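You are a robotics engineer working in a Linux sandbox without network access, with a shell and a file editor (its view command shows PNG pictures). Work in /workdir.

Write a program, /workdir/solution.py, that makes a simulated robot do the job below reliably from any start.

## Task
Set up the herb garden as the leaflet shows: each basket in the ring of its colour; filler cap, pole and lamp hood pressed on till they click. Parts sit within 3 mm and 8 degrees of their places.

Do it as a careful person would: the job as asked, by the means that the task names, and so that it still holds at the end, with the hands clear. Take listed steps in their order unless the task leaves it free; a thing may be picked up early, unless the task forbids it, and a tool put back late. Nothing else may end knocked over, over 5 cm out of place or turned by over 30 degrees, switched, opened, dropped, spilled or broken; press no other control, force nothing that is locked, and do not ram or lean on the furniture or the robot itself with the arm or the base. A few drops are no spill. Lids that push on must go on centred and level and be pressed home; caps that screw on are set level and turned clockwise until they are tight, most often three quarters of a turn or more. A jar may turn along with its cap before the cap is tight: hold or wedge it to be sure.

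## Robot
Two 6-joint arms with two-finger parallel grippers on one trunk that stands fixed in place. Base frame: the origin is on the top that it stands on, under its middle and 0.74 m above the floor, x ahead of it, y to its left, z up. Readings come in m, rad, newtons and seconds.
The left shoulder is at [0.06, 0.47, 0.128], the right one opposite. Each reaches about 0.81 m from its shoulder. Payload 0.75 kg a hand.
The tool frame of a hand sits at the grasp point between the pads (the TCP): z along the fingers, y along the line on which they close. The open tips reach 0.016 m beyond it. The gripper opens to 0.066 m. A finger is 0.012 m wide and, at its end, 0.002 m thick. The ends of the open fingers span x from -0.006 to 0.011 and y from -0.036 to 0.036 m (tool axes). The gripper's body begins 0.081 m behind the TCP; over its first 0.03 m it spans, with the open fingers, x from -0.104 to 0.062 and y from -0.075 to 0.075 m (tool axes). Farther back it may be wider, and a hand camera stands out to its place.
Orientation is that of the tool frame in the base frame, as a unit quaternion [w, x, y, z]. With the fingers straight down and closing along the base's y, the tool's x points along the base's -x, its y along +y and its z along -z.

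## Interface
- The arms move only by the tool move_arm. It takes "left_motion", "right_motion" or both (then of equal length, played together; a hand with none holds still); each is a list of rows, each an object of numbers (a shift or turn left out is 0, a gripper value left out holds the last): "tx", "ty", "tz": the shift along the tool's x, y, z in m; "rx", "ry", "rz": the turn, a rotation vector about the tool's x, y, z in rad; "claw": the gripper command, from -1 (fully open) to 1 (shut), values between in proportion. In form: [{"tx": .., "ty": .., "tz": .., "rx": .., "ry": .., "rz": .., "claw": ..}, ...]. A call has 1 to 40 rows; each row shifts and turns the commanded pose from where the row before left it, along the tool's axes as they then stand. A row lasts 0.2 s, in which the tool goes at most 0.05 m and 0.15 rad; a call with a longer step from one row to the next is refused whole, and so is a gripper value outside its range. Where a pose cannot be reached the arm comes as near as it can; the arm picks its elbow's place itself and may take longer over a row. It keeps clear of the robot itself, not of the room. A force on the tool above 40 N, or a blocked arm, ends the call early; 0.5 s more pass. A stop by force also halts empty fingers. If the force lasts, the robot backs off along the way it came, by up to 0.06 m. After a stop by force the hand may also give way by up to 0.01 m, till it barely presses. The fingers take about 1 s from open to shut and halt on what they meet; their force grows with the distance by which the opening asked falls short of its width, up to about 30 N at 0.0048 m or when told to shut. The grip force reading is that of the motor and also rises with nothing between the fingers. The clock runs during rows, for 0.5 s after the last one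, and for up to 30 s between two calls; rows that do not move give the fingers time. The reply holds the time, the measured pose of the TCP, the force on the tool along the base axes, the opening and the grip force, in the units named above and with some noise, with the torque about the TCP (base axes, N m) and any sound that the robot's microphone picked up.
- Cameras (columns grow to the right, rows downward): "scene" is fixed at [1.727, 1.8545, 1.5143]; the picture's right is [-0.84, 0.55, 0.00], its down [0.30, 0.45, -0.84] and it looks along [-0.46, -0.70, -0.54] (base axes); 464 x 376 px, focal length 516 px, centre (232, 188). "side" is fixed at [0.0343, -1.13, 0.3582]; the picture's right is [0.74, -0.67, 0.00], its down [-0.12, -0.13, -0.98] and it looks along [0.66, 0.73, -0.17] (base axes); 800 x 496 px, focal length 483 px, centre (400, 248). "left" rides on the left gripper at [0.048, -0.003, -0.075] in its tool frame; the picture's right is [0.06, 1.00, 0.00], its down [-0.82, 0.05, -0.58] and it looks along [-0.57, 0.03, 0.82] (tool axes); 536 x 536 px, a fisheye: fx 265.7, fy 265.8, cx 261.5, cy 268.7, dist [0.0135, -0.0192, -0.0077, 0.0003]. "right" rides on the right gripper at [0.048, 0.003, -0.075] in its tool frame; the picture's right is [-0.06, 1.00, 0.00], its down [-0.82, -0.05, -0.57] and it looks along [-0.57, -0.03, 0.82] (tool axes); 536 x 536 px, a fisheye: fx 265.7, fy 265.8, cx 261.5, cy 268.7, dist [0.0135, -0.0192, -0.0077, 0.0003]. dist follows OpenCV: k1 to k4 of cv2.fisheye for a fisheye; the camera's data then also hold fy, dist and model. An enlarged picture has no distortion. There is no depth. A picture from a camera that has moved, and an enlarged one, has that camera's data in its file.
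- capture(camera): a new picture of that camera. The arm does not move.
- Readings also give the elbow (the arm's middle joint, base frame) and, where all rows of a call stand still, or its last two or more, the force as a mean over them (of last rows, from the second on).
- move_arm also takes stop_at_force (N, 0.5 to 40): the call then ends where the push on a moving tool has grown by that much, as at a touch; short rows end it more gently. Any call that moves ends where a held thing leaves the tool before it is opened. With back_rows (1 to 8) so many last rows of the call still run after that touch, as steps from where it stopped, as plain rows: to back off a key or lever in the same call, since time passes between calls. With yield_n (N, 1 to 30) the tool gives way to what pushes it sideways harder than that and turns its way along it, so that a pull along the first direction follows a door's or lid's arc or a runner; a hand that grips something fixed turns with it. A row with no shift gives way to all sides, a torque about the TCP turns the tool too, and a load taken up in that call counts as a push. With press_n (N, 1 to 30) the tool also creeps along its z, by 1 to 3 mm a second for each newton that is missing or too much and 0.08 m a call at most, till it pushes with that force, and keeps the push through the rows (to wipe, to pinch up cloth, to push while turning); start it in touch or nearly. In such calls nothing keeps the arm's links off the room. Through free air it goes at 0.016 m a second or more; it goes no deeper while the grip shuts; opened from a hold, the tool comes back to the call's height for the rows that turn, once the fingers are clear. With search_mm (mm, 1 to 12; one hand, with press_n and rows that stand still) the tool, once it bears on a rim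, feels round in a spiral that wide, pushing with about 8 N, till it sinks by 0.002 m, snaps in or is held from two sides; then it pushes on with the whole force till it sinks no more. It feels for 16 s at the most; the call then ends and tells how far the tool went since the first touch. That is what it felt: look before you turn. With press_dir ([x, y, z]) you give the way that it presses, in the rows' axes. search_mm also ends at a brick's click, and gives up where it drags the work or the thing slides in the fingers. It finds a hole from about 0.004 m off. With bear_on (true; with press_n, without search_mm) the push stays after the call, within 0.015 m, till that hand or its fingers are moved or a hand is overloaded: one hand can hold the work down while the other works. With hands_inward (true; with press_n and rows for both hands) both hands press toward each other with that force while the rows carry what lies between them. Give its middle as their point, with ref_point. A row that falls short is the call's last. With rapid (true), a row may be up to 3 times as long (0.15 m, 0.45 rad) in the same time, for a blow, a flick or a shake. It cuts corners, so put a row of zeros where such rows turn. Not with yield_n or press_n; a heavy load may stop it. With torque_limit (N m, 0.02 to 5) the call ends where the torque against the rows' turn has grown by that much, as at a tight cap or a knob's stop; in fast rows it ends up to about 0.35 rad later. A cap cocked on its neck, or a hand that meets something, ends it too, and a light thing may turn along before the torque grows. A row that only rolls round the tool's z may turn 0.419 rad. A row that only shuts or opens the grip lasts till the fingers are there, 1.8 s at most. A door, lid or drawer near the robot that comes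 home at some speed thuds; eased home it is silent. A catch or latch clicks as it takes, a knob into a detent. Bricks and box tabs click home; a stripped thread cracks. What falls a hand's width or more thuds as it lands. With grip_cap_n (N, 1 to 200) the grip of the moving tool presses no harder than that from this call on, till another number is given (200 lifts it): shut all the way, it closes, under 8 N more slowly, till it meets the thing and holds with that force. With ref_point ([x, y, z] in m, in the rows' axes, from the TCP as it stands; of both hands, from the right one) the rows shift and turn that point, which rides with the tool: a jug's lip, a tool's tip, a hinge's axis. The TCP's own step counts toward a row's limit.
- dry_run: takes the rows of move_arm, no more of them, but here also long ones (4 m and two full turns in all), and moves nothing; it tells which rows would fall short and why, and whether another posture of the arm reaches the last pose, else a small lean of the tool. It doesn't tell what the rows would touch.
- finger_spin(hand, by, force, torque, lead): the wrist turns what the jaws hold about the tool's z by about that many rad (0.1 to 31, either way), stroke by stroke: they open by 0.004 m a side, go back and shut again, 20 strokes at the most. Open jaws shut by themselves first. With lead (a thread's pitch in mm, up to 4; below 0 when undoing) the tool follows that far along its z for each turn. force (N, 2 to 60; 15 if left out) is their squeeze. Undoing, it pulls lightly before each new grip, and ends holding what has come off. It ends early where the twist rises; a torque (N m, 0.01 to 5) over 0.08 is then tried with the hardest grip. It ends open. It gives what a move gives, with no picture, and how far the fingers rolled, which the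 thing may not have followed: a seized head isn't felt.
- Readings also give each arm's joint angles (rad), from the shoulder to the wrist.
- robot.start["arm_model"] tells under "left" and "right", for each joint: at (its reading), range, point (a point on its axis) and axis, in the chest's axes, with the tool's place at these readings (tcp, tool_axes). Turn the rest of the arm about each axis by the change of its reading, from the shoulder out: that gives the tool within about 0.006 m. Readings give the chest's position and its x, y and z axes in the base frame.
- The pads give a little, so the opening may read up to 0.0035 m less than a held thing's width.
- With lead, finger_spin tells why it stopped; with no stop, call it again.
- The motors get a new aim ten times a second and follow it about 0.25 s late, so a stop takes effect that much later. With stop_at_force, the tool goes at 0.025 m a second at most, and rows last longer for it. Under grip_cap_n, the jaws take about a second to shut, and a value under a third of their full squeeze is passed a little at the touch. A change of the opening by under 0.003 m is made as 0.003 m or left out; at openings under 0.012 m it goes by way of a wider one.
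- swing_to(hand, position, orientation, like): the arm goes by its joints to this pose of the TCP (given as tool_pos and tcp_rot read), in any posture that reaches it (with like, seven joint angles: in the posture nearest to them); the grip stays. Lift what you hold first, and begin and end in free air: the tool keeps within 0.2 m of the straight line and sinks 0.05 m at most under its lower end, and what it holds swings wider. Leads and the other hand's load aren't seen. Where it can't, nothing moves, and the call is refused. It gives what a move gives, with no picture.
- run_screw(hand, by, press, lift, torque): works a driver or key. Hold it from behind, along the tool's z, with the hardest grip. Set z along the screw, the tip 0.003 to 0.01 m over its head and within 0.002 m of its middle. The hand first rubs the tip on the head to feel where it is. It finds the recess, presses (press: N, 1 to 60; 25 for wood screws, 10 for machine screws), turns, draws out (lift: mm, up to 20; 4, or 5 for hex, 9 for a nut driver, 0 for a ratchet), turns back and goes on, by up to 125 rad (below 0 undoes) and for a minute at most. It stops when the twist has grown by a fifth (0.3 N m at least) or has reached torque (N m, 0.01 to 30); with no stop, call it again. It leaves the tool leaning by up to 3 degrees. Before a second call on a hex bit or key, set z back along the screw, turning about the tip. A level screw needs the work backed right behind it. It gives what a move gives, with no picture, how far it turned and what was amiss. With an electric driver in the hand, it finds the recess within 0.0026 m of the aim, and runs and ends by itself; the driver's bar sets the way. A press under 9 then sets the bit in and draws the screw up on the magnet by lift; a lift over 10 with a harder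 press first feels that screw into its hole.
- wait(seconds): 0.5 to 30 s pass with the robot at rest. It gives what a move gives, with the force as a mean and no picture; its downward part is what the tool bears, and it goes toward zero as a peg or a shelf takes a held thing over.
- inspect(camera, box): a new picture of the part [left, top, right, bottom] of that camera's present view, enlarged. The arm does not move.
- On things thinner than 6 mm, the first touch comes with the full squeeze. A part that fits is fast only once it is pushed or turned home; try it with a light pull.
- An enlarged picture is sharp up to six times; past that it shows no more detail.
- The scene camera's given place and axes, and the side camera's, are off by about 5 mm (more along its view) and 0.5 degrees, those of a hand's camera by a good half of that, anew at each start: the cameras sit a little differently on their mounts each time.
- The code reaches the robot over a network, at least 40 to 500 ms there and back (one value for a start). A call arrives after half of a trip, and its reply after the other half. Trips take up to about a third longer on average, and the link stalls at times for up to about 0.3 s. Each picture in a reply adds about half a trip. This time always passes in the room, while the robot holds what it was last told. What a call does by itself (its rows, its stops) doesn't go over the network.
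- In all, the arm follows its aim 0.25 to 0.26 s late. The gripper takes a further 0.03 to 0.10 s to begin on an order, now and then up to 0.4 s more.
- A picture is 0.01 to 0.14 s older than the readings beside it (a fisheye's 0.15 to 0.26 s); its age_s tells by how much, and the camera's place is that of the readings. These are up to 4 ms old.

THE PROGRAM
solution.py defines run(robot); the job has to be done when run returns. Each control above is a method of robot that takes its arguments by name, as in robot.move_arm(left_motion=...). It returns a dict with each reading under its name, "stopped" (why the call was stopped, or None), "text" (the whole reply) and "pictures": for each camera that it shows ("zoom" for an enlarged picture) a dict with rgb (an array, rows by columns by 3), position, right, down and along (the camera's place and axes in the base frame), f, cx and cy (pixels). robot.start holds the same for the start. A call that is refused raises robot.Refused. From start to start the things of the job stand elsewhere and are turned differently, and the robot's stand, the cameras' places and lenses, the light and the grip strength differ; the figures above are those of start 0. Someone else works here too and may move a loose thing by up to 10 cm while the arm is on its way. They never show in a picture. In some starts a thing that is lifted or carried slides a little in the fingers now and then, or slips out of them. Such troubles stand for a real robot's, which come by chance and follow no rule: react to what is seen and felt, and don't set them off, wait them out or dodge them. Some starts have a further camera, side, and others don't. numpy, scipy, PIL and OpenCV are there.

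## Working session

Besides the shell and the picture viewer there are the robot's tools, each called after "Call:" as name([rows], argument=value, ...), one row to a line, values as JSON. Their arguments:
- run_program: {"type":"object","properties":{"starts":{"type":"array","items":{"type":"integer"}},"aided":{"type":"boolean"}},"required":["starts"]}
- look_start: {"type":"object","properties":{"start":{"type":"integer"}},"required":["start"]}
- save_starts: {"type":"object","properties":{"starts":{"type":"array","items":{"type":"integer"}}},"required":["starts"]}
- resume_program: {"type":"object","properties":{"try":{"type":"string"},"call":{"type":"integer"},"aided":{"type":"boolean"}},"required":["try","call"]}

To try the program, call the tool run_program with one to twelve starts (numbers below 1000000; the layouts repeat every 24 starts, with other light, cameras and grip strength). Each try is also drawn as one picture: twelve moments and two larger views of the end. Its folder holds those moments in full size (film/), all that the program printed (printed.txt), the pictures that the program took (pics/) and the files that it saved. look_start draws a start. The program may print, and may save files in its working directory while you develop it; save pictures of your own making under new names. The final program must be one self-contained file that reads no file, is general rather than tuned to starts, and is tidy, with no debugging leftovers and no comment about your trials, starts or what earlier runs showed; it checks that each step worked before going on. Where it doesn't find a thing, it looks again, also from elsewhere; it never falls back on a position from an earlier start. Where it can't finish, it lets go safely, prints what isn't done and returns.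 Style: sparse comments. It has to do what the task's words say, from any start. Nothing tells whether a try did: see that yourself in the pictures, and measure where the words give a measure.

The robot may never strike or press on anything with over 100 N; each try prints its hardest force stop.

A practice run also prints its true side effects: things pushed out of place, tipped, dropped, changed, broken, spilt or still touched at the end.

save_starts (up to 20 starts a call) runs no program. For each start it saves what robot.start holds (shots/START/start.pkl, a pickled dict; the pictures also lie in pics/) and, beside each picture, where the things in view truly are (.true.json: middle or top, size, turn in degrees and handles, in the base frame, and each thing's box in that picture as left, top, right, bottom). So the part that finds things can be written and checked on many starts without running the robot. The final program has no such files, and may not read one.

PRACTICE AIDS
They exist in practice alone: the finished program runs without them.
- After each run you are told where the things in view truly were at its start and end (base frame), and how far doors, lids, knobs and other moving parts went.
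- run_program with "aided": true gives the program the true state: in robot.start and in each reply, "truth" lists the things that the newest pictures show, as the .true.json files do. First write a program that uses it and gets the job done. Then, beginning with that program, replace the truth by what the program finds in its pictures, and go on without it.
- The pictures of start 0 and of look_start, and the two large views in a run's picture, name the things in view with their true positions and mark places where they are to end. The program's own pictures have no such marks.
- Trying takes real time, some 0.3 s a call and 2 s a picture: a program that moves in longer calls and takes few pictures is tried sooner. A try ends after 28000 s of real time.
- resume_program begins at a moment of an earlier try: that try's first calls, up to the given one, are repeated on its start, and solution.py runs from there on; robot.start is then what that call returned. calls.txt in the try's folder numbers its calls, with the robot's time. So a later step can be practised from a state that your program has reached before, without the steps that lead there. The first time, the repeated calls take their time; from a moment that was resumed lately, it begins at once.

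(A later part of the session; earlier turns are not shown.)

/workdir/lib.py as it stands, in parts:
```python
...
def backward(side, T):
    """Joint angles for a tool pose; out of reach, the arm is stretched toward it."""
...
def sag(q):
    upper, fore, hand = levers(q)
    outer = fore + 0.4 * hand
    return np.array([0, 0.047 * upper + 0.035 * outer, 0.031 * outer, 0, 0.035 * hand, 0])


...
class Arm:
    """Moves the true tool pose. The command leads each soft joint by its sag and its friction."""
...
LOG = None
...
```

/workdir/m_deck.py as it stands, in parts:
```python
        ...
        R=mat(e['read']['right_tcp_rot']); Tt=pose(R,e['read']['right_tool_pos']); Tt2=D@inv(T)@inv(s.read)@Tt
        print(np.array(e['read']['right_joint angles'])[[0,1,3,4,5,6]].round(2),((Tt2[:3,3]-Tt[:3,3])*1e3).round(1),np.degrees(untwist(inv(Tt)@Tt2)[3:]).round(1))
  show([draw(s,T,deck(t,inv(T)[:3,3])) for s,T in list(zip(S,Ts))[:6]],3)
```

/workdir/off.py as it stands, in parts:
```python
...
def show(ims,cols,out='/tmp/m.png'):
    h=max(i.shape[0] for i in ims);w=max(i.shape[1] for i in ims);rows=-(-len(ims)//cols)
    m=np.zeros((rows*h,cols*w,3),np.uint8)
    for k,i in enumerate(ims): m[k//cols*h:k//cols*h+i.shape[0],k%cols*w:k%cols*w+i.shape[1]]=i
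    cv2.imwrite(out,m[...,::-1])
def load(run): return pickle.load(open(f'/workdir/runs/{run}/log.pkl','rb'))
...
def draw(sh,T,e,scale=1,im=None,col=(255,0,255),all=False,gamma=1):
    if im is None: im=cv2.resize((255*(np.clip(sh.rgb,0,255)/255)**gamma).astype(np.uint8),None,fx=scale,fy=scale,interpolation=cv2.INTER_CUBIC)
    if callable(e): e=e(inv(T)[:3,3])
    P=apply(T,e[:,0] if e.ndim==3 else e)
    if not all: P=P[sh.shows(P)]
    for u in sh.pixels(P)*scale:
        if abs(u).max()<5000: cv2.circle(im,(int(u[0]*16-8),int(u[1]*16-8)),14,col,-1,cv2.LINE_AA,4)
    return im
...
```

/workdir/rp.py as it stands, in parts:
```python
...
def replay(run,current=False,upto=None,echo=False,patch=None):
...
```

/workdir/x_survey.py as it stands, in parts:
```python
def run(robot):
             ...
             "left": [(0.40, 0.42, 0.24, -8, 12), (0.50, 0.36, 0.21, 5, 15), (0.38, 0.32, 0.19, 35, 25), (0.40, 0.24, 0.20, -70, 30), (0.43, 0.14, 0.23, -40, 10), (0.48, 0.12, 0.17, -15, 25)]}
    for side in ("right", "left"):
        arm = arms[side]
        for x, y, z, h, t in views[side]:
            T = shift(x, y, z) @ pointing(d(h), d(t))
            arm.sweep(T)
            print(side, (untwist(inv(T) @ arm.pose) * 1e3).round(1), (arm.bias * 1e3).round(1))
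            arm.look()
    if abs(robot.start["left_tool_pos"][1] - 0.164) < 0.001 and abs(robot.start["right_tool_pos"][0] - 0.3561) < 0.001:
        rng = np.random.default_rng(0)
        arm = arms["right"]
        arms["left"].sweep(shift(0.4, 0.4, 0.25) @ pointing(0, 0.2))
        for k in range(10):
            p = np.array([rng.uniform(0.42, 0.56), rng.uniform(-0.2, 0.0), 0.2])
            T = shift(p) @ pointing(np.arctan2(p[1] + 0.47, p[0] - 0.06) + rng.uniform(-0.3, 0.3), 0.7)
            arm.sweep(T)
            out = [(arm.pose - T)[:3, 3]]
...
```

```bash
cd /workdir && echo == 6; grep -n "carry right deck" runs/013_start6/dbg.txt | head -1; awk '/carry right deck/{f=1} f' runs/013_start6/dbg.txt | cut -c1-150 | head -70; cat tru.py
```

```text
== 6
134: 118 carry right deck [ 0.4059 -0.2249  0.016 ] 0 grip 28 to [0.4611 0.0254 0.079 ]
 118 carry right deck [ 0.4059 -0.2249  0.016 ] 0 grip 28 to [0.4611 0.0254 0.079 ]
 118   travel [ 0.3882 -0.2249  0.0807] -0.005 (0, 0)
 121   fit deck 1 0.706 [ 0.3 -0.2  0.3 -0.6  1.7 -1.1]
 121   fit yellow basket 0 0 [ 0.  0. -0.  0.  0.  0.]
 121   fit cone 0 0 [-0.  0. -0. -0.  0. -0.]
 121    trim [ 1.2695  0.9388 -0.1495]
 124   fit deck 0.994 0.592 [-0.1 -0.1 -0.3  2.1  2.4  0.2]
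 124   at grasp [-1.   2.  -0.3 -2.4 -2.1 -1.5] 0.877
 124    trim [ 0.6795  1.9978 -0.08  ]
 125    trim [ 0.5019 -0.6855  0.0812]
 126   gap 0.0074 0.006
 129   fit deck 0.982 0.592 [ 0.1 -0.1  0.1  0.3  2.3  0.1]
 129   travel [0.46   0.044  0.1395] 0.00287 (0.09, 0)
 133   travel [0.4411 0.2454 0.17  ] -0.005 (0, 0)
 136   fit tank 0.765 0.37 [-0.4  2.3  0.2  6.9  2.9 -2.1]
 136   fit deck 0.988 0.596 [ 0.1 -0.2  0.1  1.3 -1.1 -0.8]
 139   travel [0.4406 0.2478 0.1702] -0.005 (0, 0)
 142   fit tank 0.755 0.355 [ 0.1 -0.   0.1  4.7  1.4 -3.3]
 142   fit deck 0.982 0.592 [ 0.1 -0.2  0.2  3.1 -3.8 -1.5]
 142    trim [ 0.0687  1.4119 -0.0367]
 143    trim [-1.2092 -0.7197 -0.1088]
 144    trim [ 0.6116 -0.4188 -0.0911]
 145    trim [0.9172 0.9761 0.0136]
 146    trim [-0.599  -0.1575 -0.1024]
 148   at place [ 1.7  3.6  5.9 16.7 -9.  -5.2]
 149   at place [  1.6   5.9   5.   29.2 -10.7  -5.7]
 151   fit deck 0.994 0.578 [ 0.   0.1 -0.5 37.9  5.2 -0.4]
 151   holds [1.5 5.7 4.3] 0.0651 0.00484
 155   fit deck 0.189 0.695 [  0.6   4.    0.8  35.1 -41.2   6.2]
 155 DOUBT deck
 155   travel [0.4464 0.0085 0.1662] -0.005 (0, 0)
 158   fit deck 0.996 0.883 [ 1.3  6.1  4.  63.8  0.1 -9.4]
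 158   holds [1.3 5.6 4. ] 0.0638 0.00945
 158   travel [ 0.4634 -0.0159  0.1608] -0.005 (0, 0)
 161   fit deck 0.996 0.968 [ 1.3  6.5  4.  65.   2.1 -5.8]
 161   holds [1.4 6.  4. ] 0.065 0.0058
 161   travel [0.4185 0.0204 0.1608] -0.005 (0, 0)
 164   fit deck 0.97 0.936 [ 1.3  6.1  3.6 65.9  0.5 -8.3]
 164   holds [1.3 5.6 3.6] 0.0659 0.00832
 164 SETBACK the deck does not sit right
 164   travel [0.36 0.46 0.26] -0.005 (0, 0)
 165   travel [ 0.4167 -0.0284  0.1974] -0.005 (0, 0)
 168   travel [ 0.4843 -0.0742  0.1821] -0.005 (0, 0)
 171   travel [0.3565 0.0275 0.1821] -0.005 (0, 0)
 174 SEEK deck [0.4608 0.0274 0.    ] 0.984 [0.4618 0.0335 0.083  0.0679 0.0294]
 174   travel [ 0.36 -0.48  0.24] -0.005 (0, 0)
 175   travel [0.4175 0.0804 0.1963] -0.005 (0, 0)
 178   fit tank 0.986 0.451 [ 0.5 -2.2  0.1 -0.4 -0.3  7.5]
 178   learn 0.332
 178   travel [0.4615 0.0958 0.1963] -0.005 (0, 0)
 181   fit tank 0.897 0.422 [ 0.2 -0.1  0.1 -0.2 -0.3  0.9]
 181   learn 0.144
 181   travel [0.36 0.46 0.26] -0.005 (0, 0)
 182   travel [ 0.417  -0.0299  0.1974] -0.005 (0, 0)
 185   fit tank 0.947 0.233 [-0.  -0.3  0.1 -0.  -0.  -0.7]
 185   learn 0.207
 185   travel [ 0.447  -0.0464  0.1974] -0.005 (0, 0)
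 188   fit tank 0.891 0.289 [-0.2 -0.2  0.1  0.3  0.3 -2. ]
 188   learn 0.462
 188   travel [ 0.3988 -0.0083  0.1974] -0.005 (0, 0)
 191   fit tank 1 0.273 [-0.3  0.  -0.1 -0.1  0.2 -1.8]
 191   learn 0.303
 191   holds [0.9 7.2 4. ] 0.0679 0.0165
 191   choose right 0.0134
 191 carry right deck [0.4618 0.0335 0.083 ] 0.0679 grip 34 to [0.4612 0.0257 0.079 ]
 191   travel [0.4613 0.049  0.1471] -0.00176 (0, 0)
 194   fit deck 0.545 0.631 [-0.3  0.7  0.2 13.7 -3.6 -0.5]
 194 SETBACK the deck is not where it was
 194   travel [ 0.36 -0.48  0.24] -0.005 (0, 0)
 195   travel [0.4181 0.0859 0.1961] -0.005 (0, 0)
import pickle,sys
L=pickle.load(open(f'/workdir/runs/{sys.argv[1]}/log.pkl','rb'));a,b=int(sys.argv[2]),int(sys.argv[3]);last={}
for n,(name,kw,r) in enumerate(L):
    if isinstance(r,str) or not a<=n<=b: continue
    for t in r.get('truth') or []:
        if any(x in t['name'] for x in sys.argv[4:]):
            key=(t['name'],tuple(t['centre']),t['tilt'])
            if key not in last: last[key]=1;print(n,name,t['name'],t['centre'],t['yaw'],t['tilt'])
```

```bash
cd /workdir && python3 tru.py 013_start6 128 165 deck tank; awk '$1>=140 && $1<=174' runs/013_start2/dbg.txt | cut -c1-150 | tail -42; cat > a.py <<'E'
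import rp,off
from off import *
L=load('013_start2')
for n in range(160,174):
    name,kw,r=L[n]
    if 'clock' in r: print(n,name,r['right_tool_pos'],np.round(r['right_joint angles'],3),r['right_contact_force'],r['right_finger_gap'])
m,job=rp.replay('013_start2',upto=250)
K=[k for k in m.KEPT if 'blue' in k[4] and k[0]>160]
print([k[0] for k in K])
show([draw(k[1],k[2].T,k[3].edges)[::-1,::-1] for k in K[:6]],3)
E
python3 a.py 2>&1 | grep -v Trying
```

```text
128 wait herb garden tank [0.459, 0.039, 0.038] 3.0 0
128 wait grow deck [0.405, -0.225, 0.061] 90.0 0
130 move_arm grow deck [0.405, -0.225, 0.148] 90.0 0
131 move_arm grow deck [0.461, 0.024, 0.122] 3.0 0
134 move_arm grow deck [0.461, 0.025, 0.122] 3.0 0
135 wait grow deck [0.461, 0.025, 0.122] 2.0 1
137 move_arm grow deck [0.459, 0.026, 0.09] 2.0 0
140 move_arm grow deck [0.458, 0.026, 0.09] 2.0 0
143 move_arm grow deck [0.46, 0.028, 0.093] 2.0 1
144 move_arm grow deck [0.458, 0.028, 0.093] 2.0 0
145 move_arm grow deck [0.458, 0.026, 0.089] 2.0 0
146 move_arm grow deck [0.459, 0.027, 0.09] 2.0 1
147 move_arm grow deck [0.46, 0.028, 0.091] 2.0 1
148 move_arm grow deck [0.46, 0.031, 0.087] 2.0 3
149 move_arm grow deck [0.46, 0.033, 0.085] 2.0 4
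 142   travel [0.4401 0.244  0.1701] -0.005 (0, 0)
 145   fit tank 0.94 0.362 [ 0.1 -0.2  0.1  5.3 -0.8 -2.7]
 145   fit deck 0.986 0.755 [  0.   -0.1  -0.4   3.  -12.3  -7.6]
 145    trim [-1.5075  0.0653  0.0831]
 146    trim [-2.2606 -2.2756  0.2638]
 147    trim [-2.2606 -2.2756  0.2638]
 148    trim [-2.2545 -2.2676  0.2641]
 149    trim [-2.1434 -2.1919  0.2278]
 151   at place [  1.3   2.8   1.3  27.8 -23.3  -3.5]
 151   at place [  1.3   2.8   1.3  27.8 -23.3  -3.5]
 153   fit deck 0.995 0.759 [ -0.   -0.4   0.3 -26.8   0.   -4.1]
 153   holds [1.3 2.5 2. ] 0.0114 7.68e-05
 157   fit deck 1 0.805 [ 1.2  2.4  0.  -2.3  1.6 -0.8]
 157   holds [1.2 2.5 0. ] 0.00282 0.000846
 157   choose right 0.0168
 157 carry right blue basket [ 0.5257 -0.1611  0.0027] 0.0179 grip 9 to [0.5041 0.0547 0.0451]
 157   travel [0.36 0.46 0.26] -0.005 (0, 0)
 158   travel [ 0.5227 -0.1622  0.0985] 0 (0.04, 0.04)
 163   fit blue basket 0.849 1 [-0.2 -0.8  0.7 -0.4 -2.4  0. ]
 163   fit green basket 0.975 0.513 [ 2.  -3.6  0.3  0.8  1.8  0. ]
 163   fit yellow basket 1 0.974 [ 2.  -0.9  0.4  0.8 -1.2 -0. ]
 163   fit purple basket 0.872 1 [ 4.7 -1.   0.3 -0.6 -1.4 -0. ]
 163   fit cone 0.984 0.871 [ 0.9 -1.2  0.2  1.9 -1.5  0. ]
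 163   fit cone 0.886 1 [ 0.3 -1.6  0.3 -0.3  0.4 -0. ]
 163   fit cone 0.746 0.913 [ 0.9 -1.3  0.1 -1.7  0.9  0. ]
 163    trim [0.1397 0.4327 0.9049]
 166   fit blue basket 0.623 1 [-0.1  0.2  0.5 -3.3 -5.5 -0. ]
 166   at grasp [  3.3  -2.8   6.3  14.  -11.8  24.1] -6.76
 167    trim [-3.5341  2.8886  0.8301]
 168    trim [-4.2916  0.9638  0.716 ]
 169    trim [-3.5005 -0.9873  0.5567]
 170    trim [-5.8904  0.9898  1.1815]
 171    trim [-8.6559 -1.7908  1.4292]
 173   gap 0.0003 0.039
 173 SETBACK the blue basket is not between the fingers
160 move_arm [0.5195, -0.1672, 0.1231] [ 0.686  0.314  0.     1.702 -0.648  0.49   0.826] [5.3, 3.3, 0.4] 0.0243
161 move_arm [0.521, -0.1668, 0.0866] [ 0.686  0.374  0.     1.749 -0.82   0.403  1.023] [-0.1, 0.9, 2.6] 0.0543
162 wait [0.5209, -0.1668, 0.0862] [ 0.686  0.374  0.     1.751 -0.82   0.403  1.023] [0.3, 0.6, 2.2] 0.0543
164 move_arm [0.5247, -0.1683, 0.048] [ 0.681  0.45   0.     1.78  -1.079  0.335  1.288] [0.9, 0.6, 2.2] 0.0543
165 wait [0.5247, -0.1685, 0.0476] [ 0.681  0.45   0.     1.782 -1.082  0.335  1.288] [0.6, 0.2, 1.3] 0.0543
167 move_arm [0.5253, -0.1693, 0.0478] [ 0.681  0.45   0.     1.782 -1.091  0.339  1.293] [0.1, 0.5, -3.0] 0.0543
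168 move_arm [0.526, -0.1675, 0.0493] [ 0.681  0.45   0.     1.778 -1.087  0.332  1.29 ] [0.1, -0.6, -3.0] 0.0543
169 move_arm [0.5251, -0.1655, 0.05] [ 0.684  0.45   0.     1.773 -1.065  0.337  1.264] [0.8, -1.0, -2.8] 0.0543
170 move_arm [0.5276, -0.1674, 0.0526] [ 0.686  0.45   0.     1.773 -1.117  0.351  1.328] [1.3, 0.3, -1.9] 0.0543
171 move_arm [0.5304, -0.1647, 0.0567] [ 0.686  0.45   0.     1.77  -1.173  0.342  1.4  ] [1.7, 1.4, -1.0] 0.0543
172 move_arm [0.5336, -0.1665, 0.0597] [ 0.686  0.449  0.     1.77  -1.23   0.353  1.473] [1.9, 1.5, -1.9] 0.0543
173 move_arm [0.5353, -0.1648, 0.0671] [ 0.688  0.44   0.     1.763 -1.23   0.354  1.477] [0.8, 0.0, 0.2] 0.0003
[163, 166, 187, 190, 211, 214, 235, 238, 248, 248, 248]
```

```bash
cd /workdir && cat > a.py <<'E'
import rp,off,sys
from off import *
run,a,b=sys.argv[1],int(sys.argv[2]),int(sys.argv[3])
def patch(m):
    old=m.Arm.follow
    def follow(self,path,gap=None,free=True,**o):
        q0=self.q;old(self,path,gap,free,**o);n=len(m.LOG.log)-1
        if a<=n<=b and self.side==sys.argv[4]:
            c=m.backward(self.side,self.aim);f=lambda v:' '.join('%4d'%round(x*1e3) for x in v)
            print(n,'F' if free else '-','want',f(path[-1]-q0),'| miss',f(self.q-path[-1]),'| q-c-sag',f(self.q-c-m.sag(self.q)),'| bias',f(self.bias),'| fr',f(self.friction))
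    m.Arm.follow=follow;m.print=lambda *a:None
m,job=rp.replay(run,upto=b,patch=patch)
E
cp a.py ctl.py; python3 ctl.py 013_start2 0 200 right
```

```text
4 F want  970 -212  303    2 -206  616 | miss   -1   -6    3    2    1    0 | q-c-sag   -6    5   -7   -2    4   -6 | bias    0   -1    0    0    0    0 | fr    5   11   10    4    3    6
7 F want  606   41  152 -547 -237 1417 | miss    0    6    0    2   -4   -1 | q-c-sag   -5   -5   -9    6    0   -7 | bias    0    0    0    0    0    0 | fr    5   10   10    4    3    6
10 F want -645  266 -320  955  -27 -2569 | miss   -1   -3    0   -3   -3   -1 | q-c-sag    4  -12   10   -7   -2    5 | bias    0    0    0    0   -1    0 | fr    5   10    9    5    2    6
13 F want  252  263 -520 -439  233 1278 | miss   -1   -1    1    0    0   -1 | q-c-sag   -6  -11   11    5   -3   -7 | bias    0   -1    1    0   -1    0 | fr    5   10   10    5    2    6
16 F want -157 -166  243  -36  -33  200 | miss   -2    2    6   -1   -2   -6 | q-c-sag    3   11   -3    4   -1  -12 | bias   -1    0    1    0   -1   -1 | fr    5   10    9    5    2    7
19 F want  372   42  -26  234 -323 -656 | miss   -4   -6    9    2   -6   -5 | q-c-sag  -10  -17   18   -3   -6    1 | bias   -1   -1    3    0   -2   -2 | fr    5   11   10    4    1    6
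22 F want -806 -509  390 -163  538  300 | miss    2   -5    2   -3    2    0 | q-c-sag    6    6   -5    1   -2   -8 | bias   -1   -2    3    0   -2   -2 | fr    6   11   10    4    1    6
109 F want  926  878 -1022  -10    3   -9 | miss    2    0    1   -3    1   -1 | q-c-sag   -4  -12   13    0   -2    2 | bias   -1   -2    3   -1   -2   -2 | fr    5   11   10    3    1    6
112 F want -106   86 -157  151  115 -584 | miss    3    4  -10    1    4    4 | q-c-sag    7   -9    3   -3    1    7 | bias    0   -1    2   -1   -1   -2 | fr    6   10    8    3    1    6
115 F want  187  -24   46 -269  -36 1054 | miss    1    5    3   -1    2    2 | q-c-sag   -5   13   -4    1    1   -6 | bias    0   -1    2   -1   -1   -1 | fr    6   11    8    3    1    6
118 F want -504   88  376  467  451 -3124 | miss    2    2    4    0    5    3 | q-c-sag    7  -10   -2   -4    3    8 | bias    0    0    3   -1    0   -1 | fr    6   10    7    3    1    7
121 F want   -1   56   43  -15 -102  -41 | miss   -1   -3    3   -4   -1   -3 | q-c-sag    5  -13   -2   -2   -1    2 | bias    0   -1    3   -2   -1   -1 | fr    6   11    7    2    1    6
124 F want    0    0    0    7   -2   -2 | miss    0    5    0   -2    2   -1 | q-c-sag    4   -9   -1   -6    2    4 | bias    0   -1    3   -2   -1   -1 | fr    6   11    7    3    1    6
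125 F want    0    0    0    3   -4   -1 | miss   -1    1    0   -2    4   -1 | q-c-sag    3   -8   -1   -7    4    4 | bias    0   -1    3   -2    0   -1 | fr    6   11    7    3    1    6
126 F want    0    0    0    4   -4   -1 | miss    0    0    0   -4    4    1 | q-c-sag    3   -8   -1   -9    5    4 | bias    0   -1    3   -3    1   -1 | fr    6   11    7    4    2    6
127 F want    0    0    0    4   -4   -1 | miss   -4   -1    3    5    1    1 | q-c-sag   -1   -8    2   -2    3    4 | bias    0   -1    3   -2    1   -1 | fr    6   11    7    3    2    6
129 F want    0  -59  -45   14   98   38 | miss    2   -3   25   -5  -16   -2 | q-c-sag   -2    7   35  -10  -17  -10 | bias    0   -1    4   -3   -1   -2 | fr    6   10    8    4    3    6
132 F want    0  -65 -185   55  232  108 | miss    1   -4   71  -17  -62  -27 | q-c-sag   -2    5   84  -23  -66  -35 | bias    0   -2    6   -4   -2   -3 | fr    6   10   10    5    5    8
133 F want  282   28 -164  229 -1045 1585 | miss    2    1   45   16  -50  -21 | q-c-sag   -4  -10   61    6  -48  -32 | bias    0   -2    7   -3   -4   -5 | fr    6    9   11    4    3    9
134 F want   -1    5   78   27  -53  -68 | miss   -1    9   32    9  -37  -25 | q-c-sag    5   -2   28    2  -37  -20 | bias    0    0    9   -2   -5   -6 | fr    6    8   10    2    2    8
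140 F want   -1   16    2   18    8  -19 | miss    0    7   25    8  -33  -26 | q-c-sag    6   -2   25    4  -41  -24 | bias    0    1    9    0   -7   -8 | fr    6    7   10    1    3    6
146 F want    0    0    0    4    6    1 | miss    1    1    3   10  -20   -8 | q-c-sag    6    0   28    8  -30  -31 | bias    0    1    9    1   -8   -8 | fr    6    7   10    1    5    6
147 F want    0    0    0  -10   16    5 | miss    0    0    0   10  -16   -5 | q-c-sag    6    0   28   12  -30  -19 | bias    0    1    9    3  -10   -8 | fr    6    7   10    2    6    7
148 F want    0    0    0  -10   16    5 | miss    0    0    0   10  -16   -5 | q-c-sag    6    0   28   15  -33  -21 | bias    0    1    9    4  -11   -9 | fr    6    7   10    4    7    8
149 F want    0    0    0  -10   16    5 | miss    0   -1    1   10  -17   -7 | q-c-sag    6   -1   29   18  -35  -24 | bias    0    1    9    6  -13  -10 | fr    6    7   10    5    7    9
150 F want    0    0    0  -10   15    6 | miss    2    0    0    0  -16   -6 | q-c-sag    8    0   30   11  -36  -25 | bias    0    1    9    6  -14  -11 | fr    6    7   10    5    7   10
151 - want    0    4    7    5   -8   -9 | miss   -2  -11   26   32  -21  -33 | q-c-sag    7  -18   25   33  -29  -34 | bias    0    1    9    6  -14  -11 | fr    6    7   10    5    7   10
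155 F want    0  -33  -91  -60   94  101 | miss    0    6   44    4  -34  -19 | q-c-sag    4   13   63   15  -54  -40 | bias    0    1   10    6  -16  -13 | fr    6    8   11    6    7   11
159 F want    0  -17 -104  -48   95   88 | miss    0    5   34    2  -25  -10 | q-c-sag    4   14   56   14  -47  -34 | bias    0    2   12    7  -17  -14 | fr    6    9   13    6    7   12
160 F want  -64 -433  773 -1203 -535 1813 | miss    4   17   24  -73  -24   99 | q-c-sag    9   27   23  -60  -35   73 | bias    1    4   13    5  -19  -13 | fr    6   10   11    5    5   10
161 F want   -3   42   33  -75  -69   65 | miss    3   19   15  -96  -17  132 | q-c-sag   10   12   17  -87  -31  109 | bias    1    5   15    4  -20  -11 | fr    6    9   10    3    4    9
164 F want   -5   61   27 -154  -66  132 | miss    0   16    4 -105   -1  133 | q-c-sag    8   12    9  -98  -18  112 | bias    1    7   16    2  -20  -10 | fr    6    7    9    2    3    8
167 F want    0  -18   -4  110    2 -134 | miss    0   18    4 -119    2  139 | q-c-sag    8   32   29 -119  -22  137 | bias    1    8   16    1  -20   -8 | fr    6    9   10    3    3    9
168 F want    0  -18   -4  119   -2 -139 | miss   -1   18    0 -115   -5  136 | q-c-sag    7   35   26 -118  -22  137 | bias    1   10   16   -1  -20   -7 | fr    6   10   10    5    3   10
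169 F want    1  -18    0  115    5 -136 | miss    3   18   -5  -93    0  110 | q-c-sag   -2   38   21  -98  -24  114 | bias    1   11   16   -2  -20   -5 | fr    6   12   10    6    3   12
170 F want    0    0    0   40    6  -40 | miss    2   -1   -1  -92    8  104 | q-c-sag   -1   37   20 -101  -16  111 | bias    1   11   16   -4  -19   -4 | fr    6   12   10    8    2   12
171 F want    0    0    0   40   -5  -40 | miss    1    0   -3  -96   -4  112 | q-c-sag    0   37   18 -108  -21  120 | bias    1   11   16   -5  -20   -2 | fr    6   12   10    8    2   12
172 F want    0    0    0   40    5  -40 | miss    0    0    0  -97    6  113 | q-c-sag    0   36   17 -110  -16  123 | bias    1   11   16   -7  -19   -1 | fr    6   12   10    8    1   12
175 F want    0  -79  -45  297   61 -316 | miss    0   13    4  -89   -8  107 | q-c-sag    1   36   30 -104  -28  118 | bias    1   13   17   -8  -20    1 | fr    6   13   11    8    2   12
176 F want -100  -85 -399 1008  894 -1309 | miss    2  -24   43   11  -39    3 | q-c-sag   10    2   71   -6  -61   16 | bias    2   11   18   -7  -22    1 | fr    7   12   12    7    3   12
179 F want -184  238 -377  215  296 -1077 | miss    0  -26   53   10  -40  -10 | q-c-sag    8  -27   83   -4  -65    3 | bias    2   10   20   -6  -23    0 | fr    7   13   14    5    5   10
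182 F want  370   17  -38 -473   33 2172 | miss    1  -16   35    3  -26   27 | q-c-sag   -4  -19   69    3  -54   16 | bias    2    8   21   -5  -25    1 | fr    7   15   15    6    6    9
185 F want  -91 -127  700 -490 -1103 -161 | miss    4   10   10  -84   -6   87 | q-c-sag   12   33   16  -83  -24   98 | bias    2   10   23   -6  -25    3 | fr    7   16   14    4    6   10
188 F want   -4   74   28 -162  -76  177 | miss    0   22   -1 -106    3  129 | q-c-sag   10   15    8 -108  -16  122 | bias    2   11   23   -8  -25    4 | fr    7   15   14    3    6    9
191 F want   -1  -21   -4  117   -2 -140 | miss   -1   13  -11 -111   -4  131 | q-c-sag    9   38   25 -122  -23  144 | bias    2   13   21   -9  -25    6 | fr    7   16   12    4    6   10
192 F want    1  -13   11  111    4 -131 | miss   -1   10    1 -104   10  122 | q-c-sag    8   38   10 -118  -21  138 | bias    2   14   21  -11  -23    7 | fr    7   18   12    6    5   12
193 F want    1  -10   -1  104  -10 -122 | miss    9    1   -5  -96    2  110 | q-c-sag    4   33   28 -112  -17  129 | bias    2   14   21  -12  -23    9 | fr    7   18   12    7    5   12
194 F want    0    0    0   40   23  -40 | miss    0   -1   -1  -89    6  104 | q-c-sag    5   32   27 -108  -23  125 | bias    2   14   21  -14  -22   10 | fr    7   18   12    8    4   12
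195 F want    0    0    0   40   -5  -40 | miss    1    0    0  -68    4   84 | q-c-sag    5   32   27  -90  -14  106 | bias    2   14   21  -15  -22   12 | fr    7   18   12    8    5   12
196 F want    0    0    0   40   -4  -40 | miss    0    0   -1  -73    0   84 | q-c-sag    5   32   26  -96  -17  108 | bias    2   14   21  -17  -22   13 | fr    7   18   12    8    5   12
199 F want    0  -79  -46  282   64 -302 | miss    0   -6    9  -78   -4   99 | q-c-sag    5   26   43 -103  -31  124 | bias    2   13   23  -18  -22   15 | fr    7   17   13    8    5   12
200 F want -105  -58 -408  979  878 -1282 | miss   -4  -32   43   21  -40  -14 | q-c-sag    6   -2   79   -6  -68   13 | bias    2   12   24  -17  -24   13 | fr    7   15   15    7    7   10
```

```bash
cd /workdir && cat > a.py <<'E'
from off import *
L=load('013_start2')
for n in range(126,135):
    name,kw,r=L[n]
    rows=kw.get('right_motion')
    print(n,name,{k:v for k,v in kw.items() if 'motion' not in k},len(rows) if rows else '', np.round([sum(x.get(k,0) for x in rows) for k in ('tx','ty','tz','rx','ry','rz')],4) if rows else '')
    if 'clock' in r: print('    ',r['clock'],r['right_tool_pos'],np.round(r['right_joint angles'],3),r['right_contact_force'],r['right_finger_gap'],r['right_grasp_force'])
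    print('    ',[l[:200] for l in r['text'].split('\n') if not l.startswith(('left_','right_','clock','chest','truth'))])
E
python3 a.py; python3 tru.py 013_start2 120 160 deck
```

```text
126 move_arm {} 2 [ 0.     -0.0005 -0.      0.0024  0.0002 -0.0008]
     210.8 [0.4008, -0.2296, 0.0374] [ 0.473  0.84   0.     1.096  0.319  1.941 -2.74 ] [-1.7, -1.9, 2.0] 0.0237 0.3
     ["right joints allow a turn about the tool's z of: [5.76, -0.175]"]
127 move_arm {} 2 [ 0.0002 -0.0003 -0.      0.0015  0.0008 -0.0004]
     211.8 [0.401, -0.2296, 0.0374] [ 0.469  0.84   0.     1.098  0.328  1.937 -2.74 ] [3.2, 1.1, 4.8] 0.0238 0.6
     ["right joints allow a turn about the tool's z of: [5.76, -0.175]"]
128 move_arm {'grip_cap_n': 40} 1 [0 0 0 0 0 0]
     213.0 [0.4017, -0.2301, 0.0374] [ 0.466  0.84   0.     1.1    0.33   1.936 -2.74 ] [5.6, 2.8, 5.1] 0.0073 32.7
     ["right joints allow a turn about the tool's z of: [5.76, -0.175]"]
129 move_arm {} 4 [-0.0376 -0.0032 -0.0399  0.0096  0.0201  0.0016]
     214.3 [0.399, -0.2313, 0.0774] [ 0.468  0.777  0.     1.079  0.34   2.018 -2.704] [-0.3, -0.8, -3.6] 0.0073 33.6
     ["right joints allow a turn about the tool's z of: [5.76, -0.349]"]
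130 wait {'seconds': 0.5}  
     215.4 [0.399, -0.2312, 0.0778] [ 0.468  0.777  0.     1.079  0.342  2.018 -2.704] [1.0, 0.0, -4.1] 0.0073 32.6
     []
131 capture {'camera': 'right'}  
     ['taken']
132 move_arm {} 4 [-0.0636 -0.0001 -0.0578 -0.0036 -0.0027  0.0057]
     217.0 [0.3972, -0.2318, 0.1486] [ 0.468  0.707  0.     0.965  0.38   2.189 -2.623] [0.6, -0.4, -2.9] 0.0073 32.7
     ['right hand out of reach, approached as far as the arm can: row 4 (row 4: joint 5 at its end (1 is at the shoulder); short by 0.015 m and 0.0 rad)', "right joints allow a turn about the tool's z of: [5.585, -0.349]"]
133 move_arm {} 19 [-0.085  -0.2259  0.0511  0.9021  0.0484  1.2755]
     221.5 [0.4535, 0.04, 0.1623] [ 0.752  0.737  0.     0.845  0.625  1.093 -1.059] [-1.7, -1.9, -1.9] 0.0073 32.7
     ["right joints allow a turn about the tool's z of: [4.014, -1.92]"]
134 move_arm {} 2 [ 0.0382 -0.0012  0.0296 -0.0062  0.0144  0.0008]
     222.5 [0.4538, 0.0378, 0.1209] [ 0.749  0.75   0.     0.955  0.661  1.004 -1.152] [0.5, 1.3, 0.9] 0.0073 32.8
     ["right joints allow a turn about the tool's z of: [4.189, -1.745]"]
120 capture grow deck [0.415, -0.226, 0.018] 91.0 0
128 move_arm grow deck [0.415, -0.227, 0.018] 91.0 0
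129 move_arm grow deck [0.412, -0.228, 0.058] 91.0 0
132 move_arm grow deck [0.41, -0.229, 0.13] 91.0 0
133 move_arm grow deck [0.453, 0.026, 0.15] 1.0 1
134 move_arm grow deck [0.454, 0.023, 0.108] 1.0 1
135 wait grow deck [0.454, 0.023, 0.107] 1.0 1
137 move_arm grow deck [0.454, 0.022, 0.106] 1.0 1
140 move_arm grow deck [0.453, 0.023, 0.087] 2.0 1
141 wait grow deck [0.453, 0.023, 0.086] 2.0 1
144 wait grow deck [0.453, 0.023, 0.085] 2.0 1
146 move_arm grow deck [0.454, 0.025, 0.086] 2.0 1
150 move_arm grow deck [0.454, 0.025, 0.085] 2.0 1
151 move_arm grow deck [0.453, 0.025, 0.083] 2.0 1
154 move_arm grow deck [0.453, 0.025, 0.081] 2.0 0
```

```bash
cd /workdir && python3 ctl.py 013_start6 116 153 right; for k in 0 1 3 4 7 8; do n=$(grep -m1 "carry right deck" runs/013_start$k/dbg.txt | awk '{print $1}'); echo "== $k $(grep -m1 'carry right deck' runs/013_start$k/dbg.txt)"; python3 ctl.py 013_start$k $((n+6)) $((n+36)) right | cut -c1-150; done; grep -c "out of reach" runs/013_start*/dbg.txt
```

```text
116 F want  203  -40   77 -270  -56 1069 | miss   -2    1    7    4   -4   -3 | q-c-sag   -7   13   -3    5   -3   -9 | bias    0    1    0   -2    0    1 | fr    6   11    9    4    1    7
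119 F want -477  -42  569  412  259 -3126 | miss    2   -1    4   -2    3   -3 | q-c-sag    8   11   -4   -8    2    5 | bias    1    1    1   -2    0    0 | fr    6   10    8    5    1    7
122 F want    0   63   44   -5 -106  -26 | miss   -2   -4    5   -3    2   -5 | q-c-sag    5  -14   -3   -1    3    2 | bias    1    0    2   -3    1    0 | fr    6   11    7    4    1    6
125 F want    0    0    0    7   -8   -3 | miss    0    0    0    5    1    1 | q-c-sag    4  -13   -1   -2    3    6 | bias    1    0    2   -2    1    0 | fr    6   11    7    3    1    6
127 F want    0  -62  -50    6  106   33 | miss    0    6    2   -1   -4   -4 | q-c-sag    4   17   12   -6   -4  -11 | bias    1    1    2   -2    0   -1 | fr    6   12    8    4    2    7
130 F want    0  -72 -182   28  242   84 | miss   -1    1    6    0   -5   -5 | q-c-sag    3   14   16   -6   -7  -13 | bias    1    1    3   -2   -1   -2 | fr    6   12    9    4    2    8
131 F want  280  300 -456  144 -811 1675 | miss   -3    4   -7   -1    6   -1 | q-c-sag   -9   -6    5   -7    8  -10 | bias    0    2    2   -2    0   -2 | fr    7   11    8    4    3    8
137 F want    6    0   80   13  -72  -33 | miss    0    1   22   -3  -17   -7 | q-c-sag   -6   -8   16   -9  -13   -2 | bias    0    2    3   -3   -1   -3 | fr    7   11    6    4    2    7
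143 F want    0    0    0    6   -5   -2 | miss    0    1   -7   -2    0   -4 | q-c-sag   -6   -8   11   -9    0   -1 | bias    0    2    3   -3   -1   -3 | fr    7   11    6    5    2    7
144 F want    0    0    0    0    6    8 | miss    1    3  -11    0   10    3 | q-c-sag   -5   -4    0  -10    7   -7 | bias    0    2    3   -3    0   -3 | fr    7   11    6    5    1    6
145 F want    0    0    0   -4   -1    3 | miss    0    0   11   -1   -4   -1 | q-c-sag   -5   -4   11    1   -3  -10 | bias    0    2    3   -3    0   -3 | fr    7   11    6    4    1    6
146 F want    0    0    0    2   -6   -4 | miss    0    1   -2   -1   -1   -5 | q-c-sag   -5   -3    9   -9    0   -1 | bias    0    2    3   -3    0   -3 | fr    7   11    6    4    1    6
147 F want    0    0    0    1    2    5 | miss    0    0   -2   -1   -4    2 | q-c-sag   -5   -4    7   -8   -5   -7 | bias    0    2    3   -3   -1   -3 | fr    7   11    6    4    1    5
148 - want    0    3   28    7  -27  -16 | miss    0   -3   -9   11   -2    0 | q-c-sag   -5  -12  -12    3   -2    2 | bias    0    2    3   -3   -1   -3 | fr    7   11    6    4    1    5
149 - want    0    2   16    5  -16  -10 | miss    1   -3   -7    8    0    1 | q-c-sag   -4  -12  -10    0    1    3 | bias    0    2    3   -3   -1   -3 | fr    7   11    6    4    1    5
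153 F want    0  -14 -123  -30  121   73 | miss    0    5  -12   -5    6    1 | q-c-sag   -4   19   -2   -4    4   -7 | bias    0    3    2   -4    0   -3 | fr    7   12    5    4    1    5
== 0  124 carry right deck [ 0.4217 -0.238   0.016 ] 0 grip 28 to [0.4606 0.0244 0.079 ]
136 F want   -1  -41  -80   11  118   32 | miss   -1    2   -2   -2    1    2 | q-c-sag   -2   12   13   -5   -4   -5 | bias    0   -1    4   -1   -3 
137 F want   68 -790  763 -238 -829 2673 | miss    4   -4   -2   -6    3    9 | q-c-sag   -2    6   -8   -5    2    2 | bias    1   -2    4   -2   -2 
140 F want -249  207 -228  243  192 -1193 | miss    4    3   -6   -6    5    6 | q-c-sag   10   -9    9  -10    0    9 | bias    1   -1    3   -3   -2
143 F want  510  -37   41 -484  -20 2389 | miss   -2   -1   -1    2    3    0 | q-c-sag   -6    9   -8    2    3   -4 | bias    1   -1    3   -3   -1 
146 F want -859 -263  138  243  151 -1231 | miss   -1   -3    1    3    4    3 | q-c-sag    6    6   -6   -2    1    8 | bias    1   -2    3   -2   -1
154 F want  924  853 -1015   -1  -25   33 | miss   -1   -2   -3   -1    2    0 | q-c-sag   -6  -13   10   -1    2   -3 | bias    1   -2    3   -2    0
157 F want -105   87 -147  149  111 -586 | miss   -1   -5    6   -2   -5   -6 | q-c-sag    6  -17   18   -6   -8    0 | bias    1   -3    3   -2   -1 
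160 F want  196  -24   43 -268  -35 1069 | miss   -1   -2   16    4   -7   -2 | q-c-sag   -6    6    9    4   -6   -6 | bias    1   -3    5   -2   -2 
== 1  120 carry right deck [ 0.4007 -0.2298  0.016 ] 0 grip 32 to [0.4581 0.0258 0.079 ]
128 F want    0  -63  -44   12  100   38 | miss    1   15  -12   -2    6    0 | q-c-sag   -3   25   -1   -6    3   -8 | bias   -1    1    1   -2    0 
131 F want    0  -74 -175   47  231  102 | miss    1   -2   14   -2   -9    1 | q-c-sag   -1   11   23   -7  -10   -7 | bias   -1    1    2   -2   -1 
132 F want  269  141 -304  210 -989 1571 | miss    1    9  -16   -6    8    2 | q-c-sag   -5   -2   -5  -11   10   -5 | bias   -1    2    1   -3    0 
133 F want   -1  -11  153   45 -118  -91 | miss   -2    5    9    0   -2   -9 | q-c-sag    2   17    2   -7    3   -4 | bias   -1    3    2   -3    0 
139 F want    0    9   46   25  -48  -43 | miss   -2   -3    1    1   -1   -5 | q-c-sag    0  -12   -3   -6    3   -3 | bias   -1    2    2   -3    0 
145 F want    0    0    0    7    0   -1 | miss    0    1    4   -4   -4    0 | q-c-sag    0  -10    5  -11   -2    0 | bias   -1    2    2   -3    0 
146 F want    0    0    0    7    0   -3 | miss   -1    1    0   -3    0    3 | q-c-sag   -1  -10    5  -11   -1    4 | bias   -1    2    2   -4    0 
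147 F want    0    0    0    5    0   -4 | miss    0    0    0   -5    4    4 | q-c-sag   -1  -10    4  -14    2    6 | bias   -1    2    2   -4    0 
148 F want    0    0    0    5   -3   -4 | miss    0    0    0    5   -3   -5 | q-c-sag   -1   -9    4   -6    1   -2 | bias   -1    2    2   -4    0 
149 F want    0    0    0   -5    2    5 | miss    0    1    0  -12    5    5 | q-c-sag    0   -9    5  -10    1   -2 | bias   -1    2    2   -5    0 
150 - want    0   11   29   17  -31  -30 | miss    0   -6  -10   -3    4    8 | q-c-sag   -1  -15  -13  -12    7   10 | bias   -1    2    2   -5    0 
151 - want    0    6   13    8  -14  -14 | miss    2   -5    0    1   -1    0 | q-c-sag    2  -14   -3   -8    2    2 | bias   -1    2    2   -5    0 
155 F want    0  -26 -103  -52  101   96 | miss    1   -2   13   -1  -10   -7 | q-c-sag    2   12   21   -3  -12  -13 | bias   -1    2    4   -5   -1 
== 3  129 carry right deck [ 0.422  -0.2182  0.016 ] 0 grip 30 to [0.4584 0.023  0.079 ]
137 F want    0  -57  -51   11  102   36 | miss   -1   10   -3   -7    1   -1 | q-c-sag    6   21    5  -11    0   -8 | bias    1    1    0   -3    1 
140 F want    0  -56 -202   46  243   98 | miss   -1    8   -6   -2    0   -3 | q-c-sag    5   21    1   -8   -1  -11 | bias    1    2   -1   -3    1 
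141 F want  275  105 -247  165 -930 1636 | miss    1    4   -4   -4    2    2 | q-c-sag   -4   -8    1  -11    6   -7 | bias    1    3   -1   -4    2 
142 F want   -1  -19  166   36 -128  -84 | miss    0    3    8    3   -6   -6 | q-c-sag    6   19    1   -6   -2    1 | bias    1    3    0   -4    1 
148 F want    3   10   53   17  -54  -41 | miss    0   -1   -3   -8   -2    1 | q-c-sag   -5  -11   -7  -16    1    6 | bias    1    3   -1   -5    1 
154 - want    0   10   40   17  -42  -33 | miss   -1    1   -6   -3    5    3 | q-c-sag   -5  -10  -11  -13    8    8 | bias    1    3   -1   -5    1 
158 F want    0  -17 -119  -41  114   85 | miss    0   -5   13    2   -2   -5 | q-c-sag   -4   12   16    2   -4  -13 | bias    1    2    1   -5    0 
162 F want    0   17 -165  -31  127   83 | miss    1  -19   40   -2  -20   -4 | q-c-sag   -3  -29   47   -2  -22  -13 | bias    1    1    2   -5   -1 
163 F want  -23 -325  751 -1297 -403 2121 | miss   -2   -2   -6   14   -5   -6 | q-c-sag    4   14  -11   14   -2  -17 | bias    0    1    2   -4   -2
164 F want    2   50   67  -93  -71  118 | miss   -1    5   -7    6   -1    6 | q-c-sag   -5   -9  -14    9    0   -7 | bias    0    1    0   -3   -2 
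== 4  166 carry right deck [ 0.4053 -0.2122  0.016 ] 0 grip 28 to [0.4613 0.0308 0.079 ]
173 F want    0    0    0    3   -5   -5 | miss    0    2    1   -3    0    5 | q-c-sag   -4  -11    1   -9    1   12 | bias    2    1    2   -3    0 
175 F want    0  -60  -51    6  105   38 | miss    2    5    8   -1   -5   -3 | q-c-sag   -2   17   15   -7   -6   -8 | bias    2    2    3   -3    0 
178 F want    0  -70 -184   30  238   96 | miss    0    8   -4   -4    4   -2 | q-c-sag   -2   21    6  -11    2   -7 | bias    2    3    2   -4    0 
179 F want  271  302 -469   91 -779 1586 | miss   -1   -2    7   -1   -7   -3 | q-c-sag   -5  -12   16   -8   -5   -8 | bias    2    3    3   -3   -1 
185 F want    2   17   47   14  -53  -30 | miss    2   -4   11   -5   -8   -1 | q-c-sag   -2  -15    7  -13   -8    7 | bias    2    2    5   -4   -2 
191 F want    0    0    0    1   -4    2 | miss    1   13  -11    1    3    3 | q-c-sag   -1   -1   -4   -9    2   -3 | bias    2    2    5   -4   -1 
192 F want    0    0    0   -6    3    1 | miss    0    0    7    1    3    1 | q-c-sag   -1   -1    3    2    0   -6 | bias    2    2    5   -4   -1 
193 F want    0    0    0    1   -9   -4 | miss    0    0    0   -1    5    0 | q-c-sag   -1   -1    3  -10    4    8 | bias    2    2    5   -4    0 
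194 F want    0    0    0    0   -4    0 | miss    0    1   -1   -1    5    0 | q-c-sag   -1    0    2  -10    6    8 | bias    2    2    5   -4    0 
195 F want    0    0    0    0   -4    0 | miss    0    0    0    0    3    0 | q-c-sag   -1    0    2  -10    6    8 | bias    2    2    5   -4    1 
196 - want    0    1   26    5  -23  -13 | miss    0    0   -2   -1   -5   -1 | q-c-sag   -1    1   -3  -10   -1    7 | bias    2    2    5   -4    1 
200 F want    0  -35  -84  -21  106   58 | miss    0    5   -6   -3    2    3 | q-c-sag   -1   21    4   -2    1   -3 | bias    2    3    4   -4    1 
== 7  127 carry right deck [ 0.4062 -0.222   0.016 ] 0 grip 26 to [0.4574 0.0247 0.079 ]
134 F want    0    0    0   10   -8   -7 | miss   -1    1    5    3   -2   -1 | q-c-sag    3  -10    0   -3    1    7 | bias    1    2   -1   -1    1 
135 F want    0    0    0   -1   -6   -4 | miss    0    0    0    1    6    0 | q-c-sag    3  -10    0    5    9    7 | bias    1    2   -1   -1    2 
136 F want    0    0    0   -1   -7    0 | miss    0    0    0    1    6   -2 | q-c-sag    3  -10    0    5   11    5 | bias    1    2   -1   -1    3 
137 F want    0    0    0   -1   -6    2 | miss    0    0    0    1    6    4 | q-c-sag    3  -10    0    5   13   -2 | bias    1    2   -1   -1    4 
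138 F want    0    0    0   -1   -6   -4 | miss    1    0    0   -1    6   -2 | q-c-sag    3  -10    0    3   14    5 | bias    1    2   -1   -1    5 
140 F want    0  -61  -53    3  110   30 | miss    1    5    4    1   -5    2 | q-c-sag    2   18   10   -3   -5   -3 | bias    1    2    0    0    4 
143 F want    0  -70 -187   21  247   74 | miss    0    9  -10    0    2   -3 | q-c-sag    1   24   -3   -4    0   -7 | bias    1    4   -2    0    4 
144 F want  282  322 -488  113 -705 1729 | miss    0    1    2   -2  -11   -1 | q-c-sag   -5   -9    6   -6   -1   -6 | bias    1    4   -1   -1    3 
150 F want    0   33   16   14  -36  -22 | miss    1  -11   20   -7  -13   -4 | q-c-sag   -4  -21   13  -12   -6    2 | bias    1    2    0   -2    1 
156 F want    0    0    0    6   -5    0 | miss    0    7   -3   -1    1   -2 | q-c-sag   -3  -13   11   -8    5    0 | bias    1    2    0   -2    1 
157 - want    0    0   42    7  -39  -19 | miss   -2   -1   -1    0   -1   -2 | q-c-sag   -4  -14   -6   -7    3    3 | bias    1    2    0   -2    1 
161 F want    0  -45  -65  -16  101   47 | miss    3   -7   15   -7   -6    2 | q-c-sag   -2   10   20   -3   -7   -4 | bias    1    1    2   -3    1 
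== 8  171 carry right deck [ 0.409  -0.2294  0.016 ] 0 grip 32 to [0.4628 0.0275 0.079 ]
178 F want    0    0    0    7   -9    5 | miss   -1    0    0    0    5    0 | q-c-sag   -6   -9   -5   -6    7   -8 | bias   -1   -1    4   -1    0 
179 F want    0    0    0    2   -5   -2 | miss   -1   -1    2    0    3   -3 | q-c-sag   -7  -10   -3   -6    7    2 | bias   -1   -1    4   -1    0 
180 F want    0    0    0    2   -5    0 | miss    0    0    0   -2    5   -1 | q-c-sag   -7  -10   -3   -8   10    1 | bias   -1   -1    4   -2    1 
181 F want    0    0    0    2   -5    1 | miss    0    0    0   -2    5    0 | q-c-sag   -7  -10   -3   -8   11   -8 | bias   -1   -1    4   -2    2 
183 F want    0  -63  -42   12   99   36 | miss    4    9   -5    2    2    5 | q-c-sag   -6   20    8   -5   -2   -4 | bias   -1    1    3   -2    2 
186 F want   -1  -72 -176   49  231  102 | miss    0    5    0   -2   -2   -1 | q-c-sag    4   19   10   -8   -5   -8 | bias   -1    2    3   -2    2 
187 F want  267  112 -255  227 -1024 1580 | miss   -1   -4   10   -2   -9   -6 | q-c-sag   -7  -17   21   -9   -2  -13 | bias   -1    1    4   -2    0
188 F want    1    3  126   42  -99  -84 | miss    0    8    7   -4   -4   -1 | q-c-sag   -6   -6    2  -12    1    3 | bias   -1    2    5   -3    0 
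194 F want    2    5   53   29  -55  -45 | miss   -1   -1    3    1   -1   -6 | q-c-sag   -7  -12    0   -8    3   -2 | bias   -1    2    6   -3    0 
200 F want    0    0    0    5   -1    0 | miss    0    2    6    9   -6   -5 | q-c-sag   -6  -10    7    1   -2   -7 | bias   -1    2    6   -2    0 
201 F want    0    0    0   -7   -1   -1 | miss    0   -1    1   -1    0    3 | q-c-sag   -6  -10    8    1   -3   -5 | bias   -1    2    6   -2    0 
202 - want    0   11   25   16  -27  -28 | miss    0   -5    5    1   -6   -5 | q-c-sag   -6  -16    3   -5   -3   -2 | bias   -1    2    6   -2    0 
203 - want    0    1    3    2   -3   -3 | miss    0    0   -1   -2   -2    3 | q-c-sag   -5  -11   -3   -8    1    6 | bias   -1    2    6   -2    0 
207 F want    0  -28 -100  -52   99   96 | miss    0   -8   14   -4  -11    0 | q-c-sag   -6    7   28   -2  -15   -9 | bias   -1    1    7   -2   -2 
runs/013_start0/dbg.txt:0
runs/013_start1/dbg.txt:0
runs/013_start2/dbg.txt:1
runs/013_start3/dbg.txt:0
runs/013_start4/dbg.txt:0
runs/013_start6/dbg.txt:0
runs/013_start7/dbg.txt:0
runs/013_start8/dbg.txt:0
```

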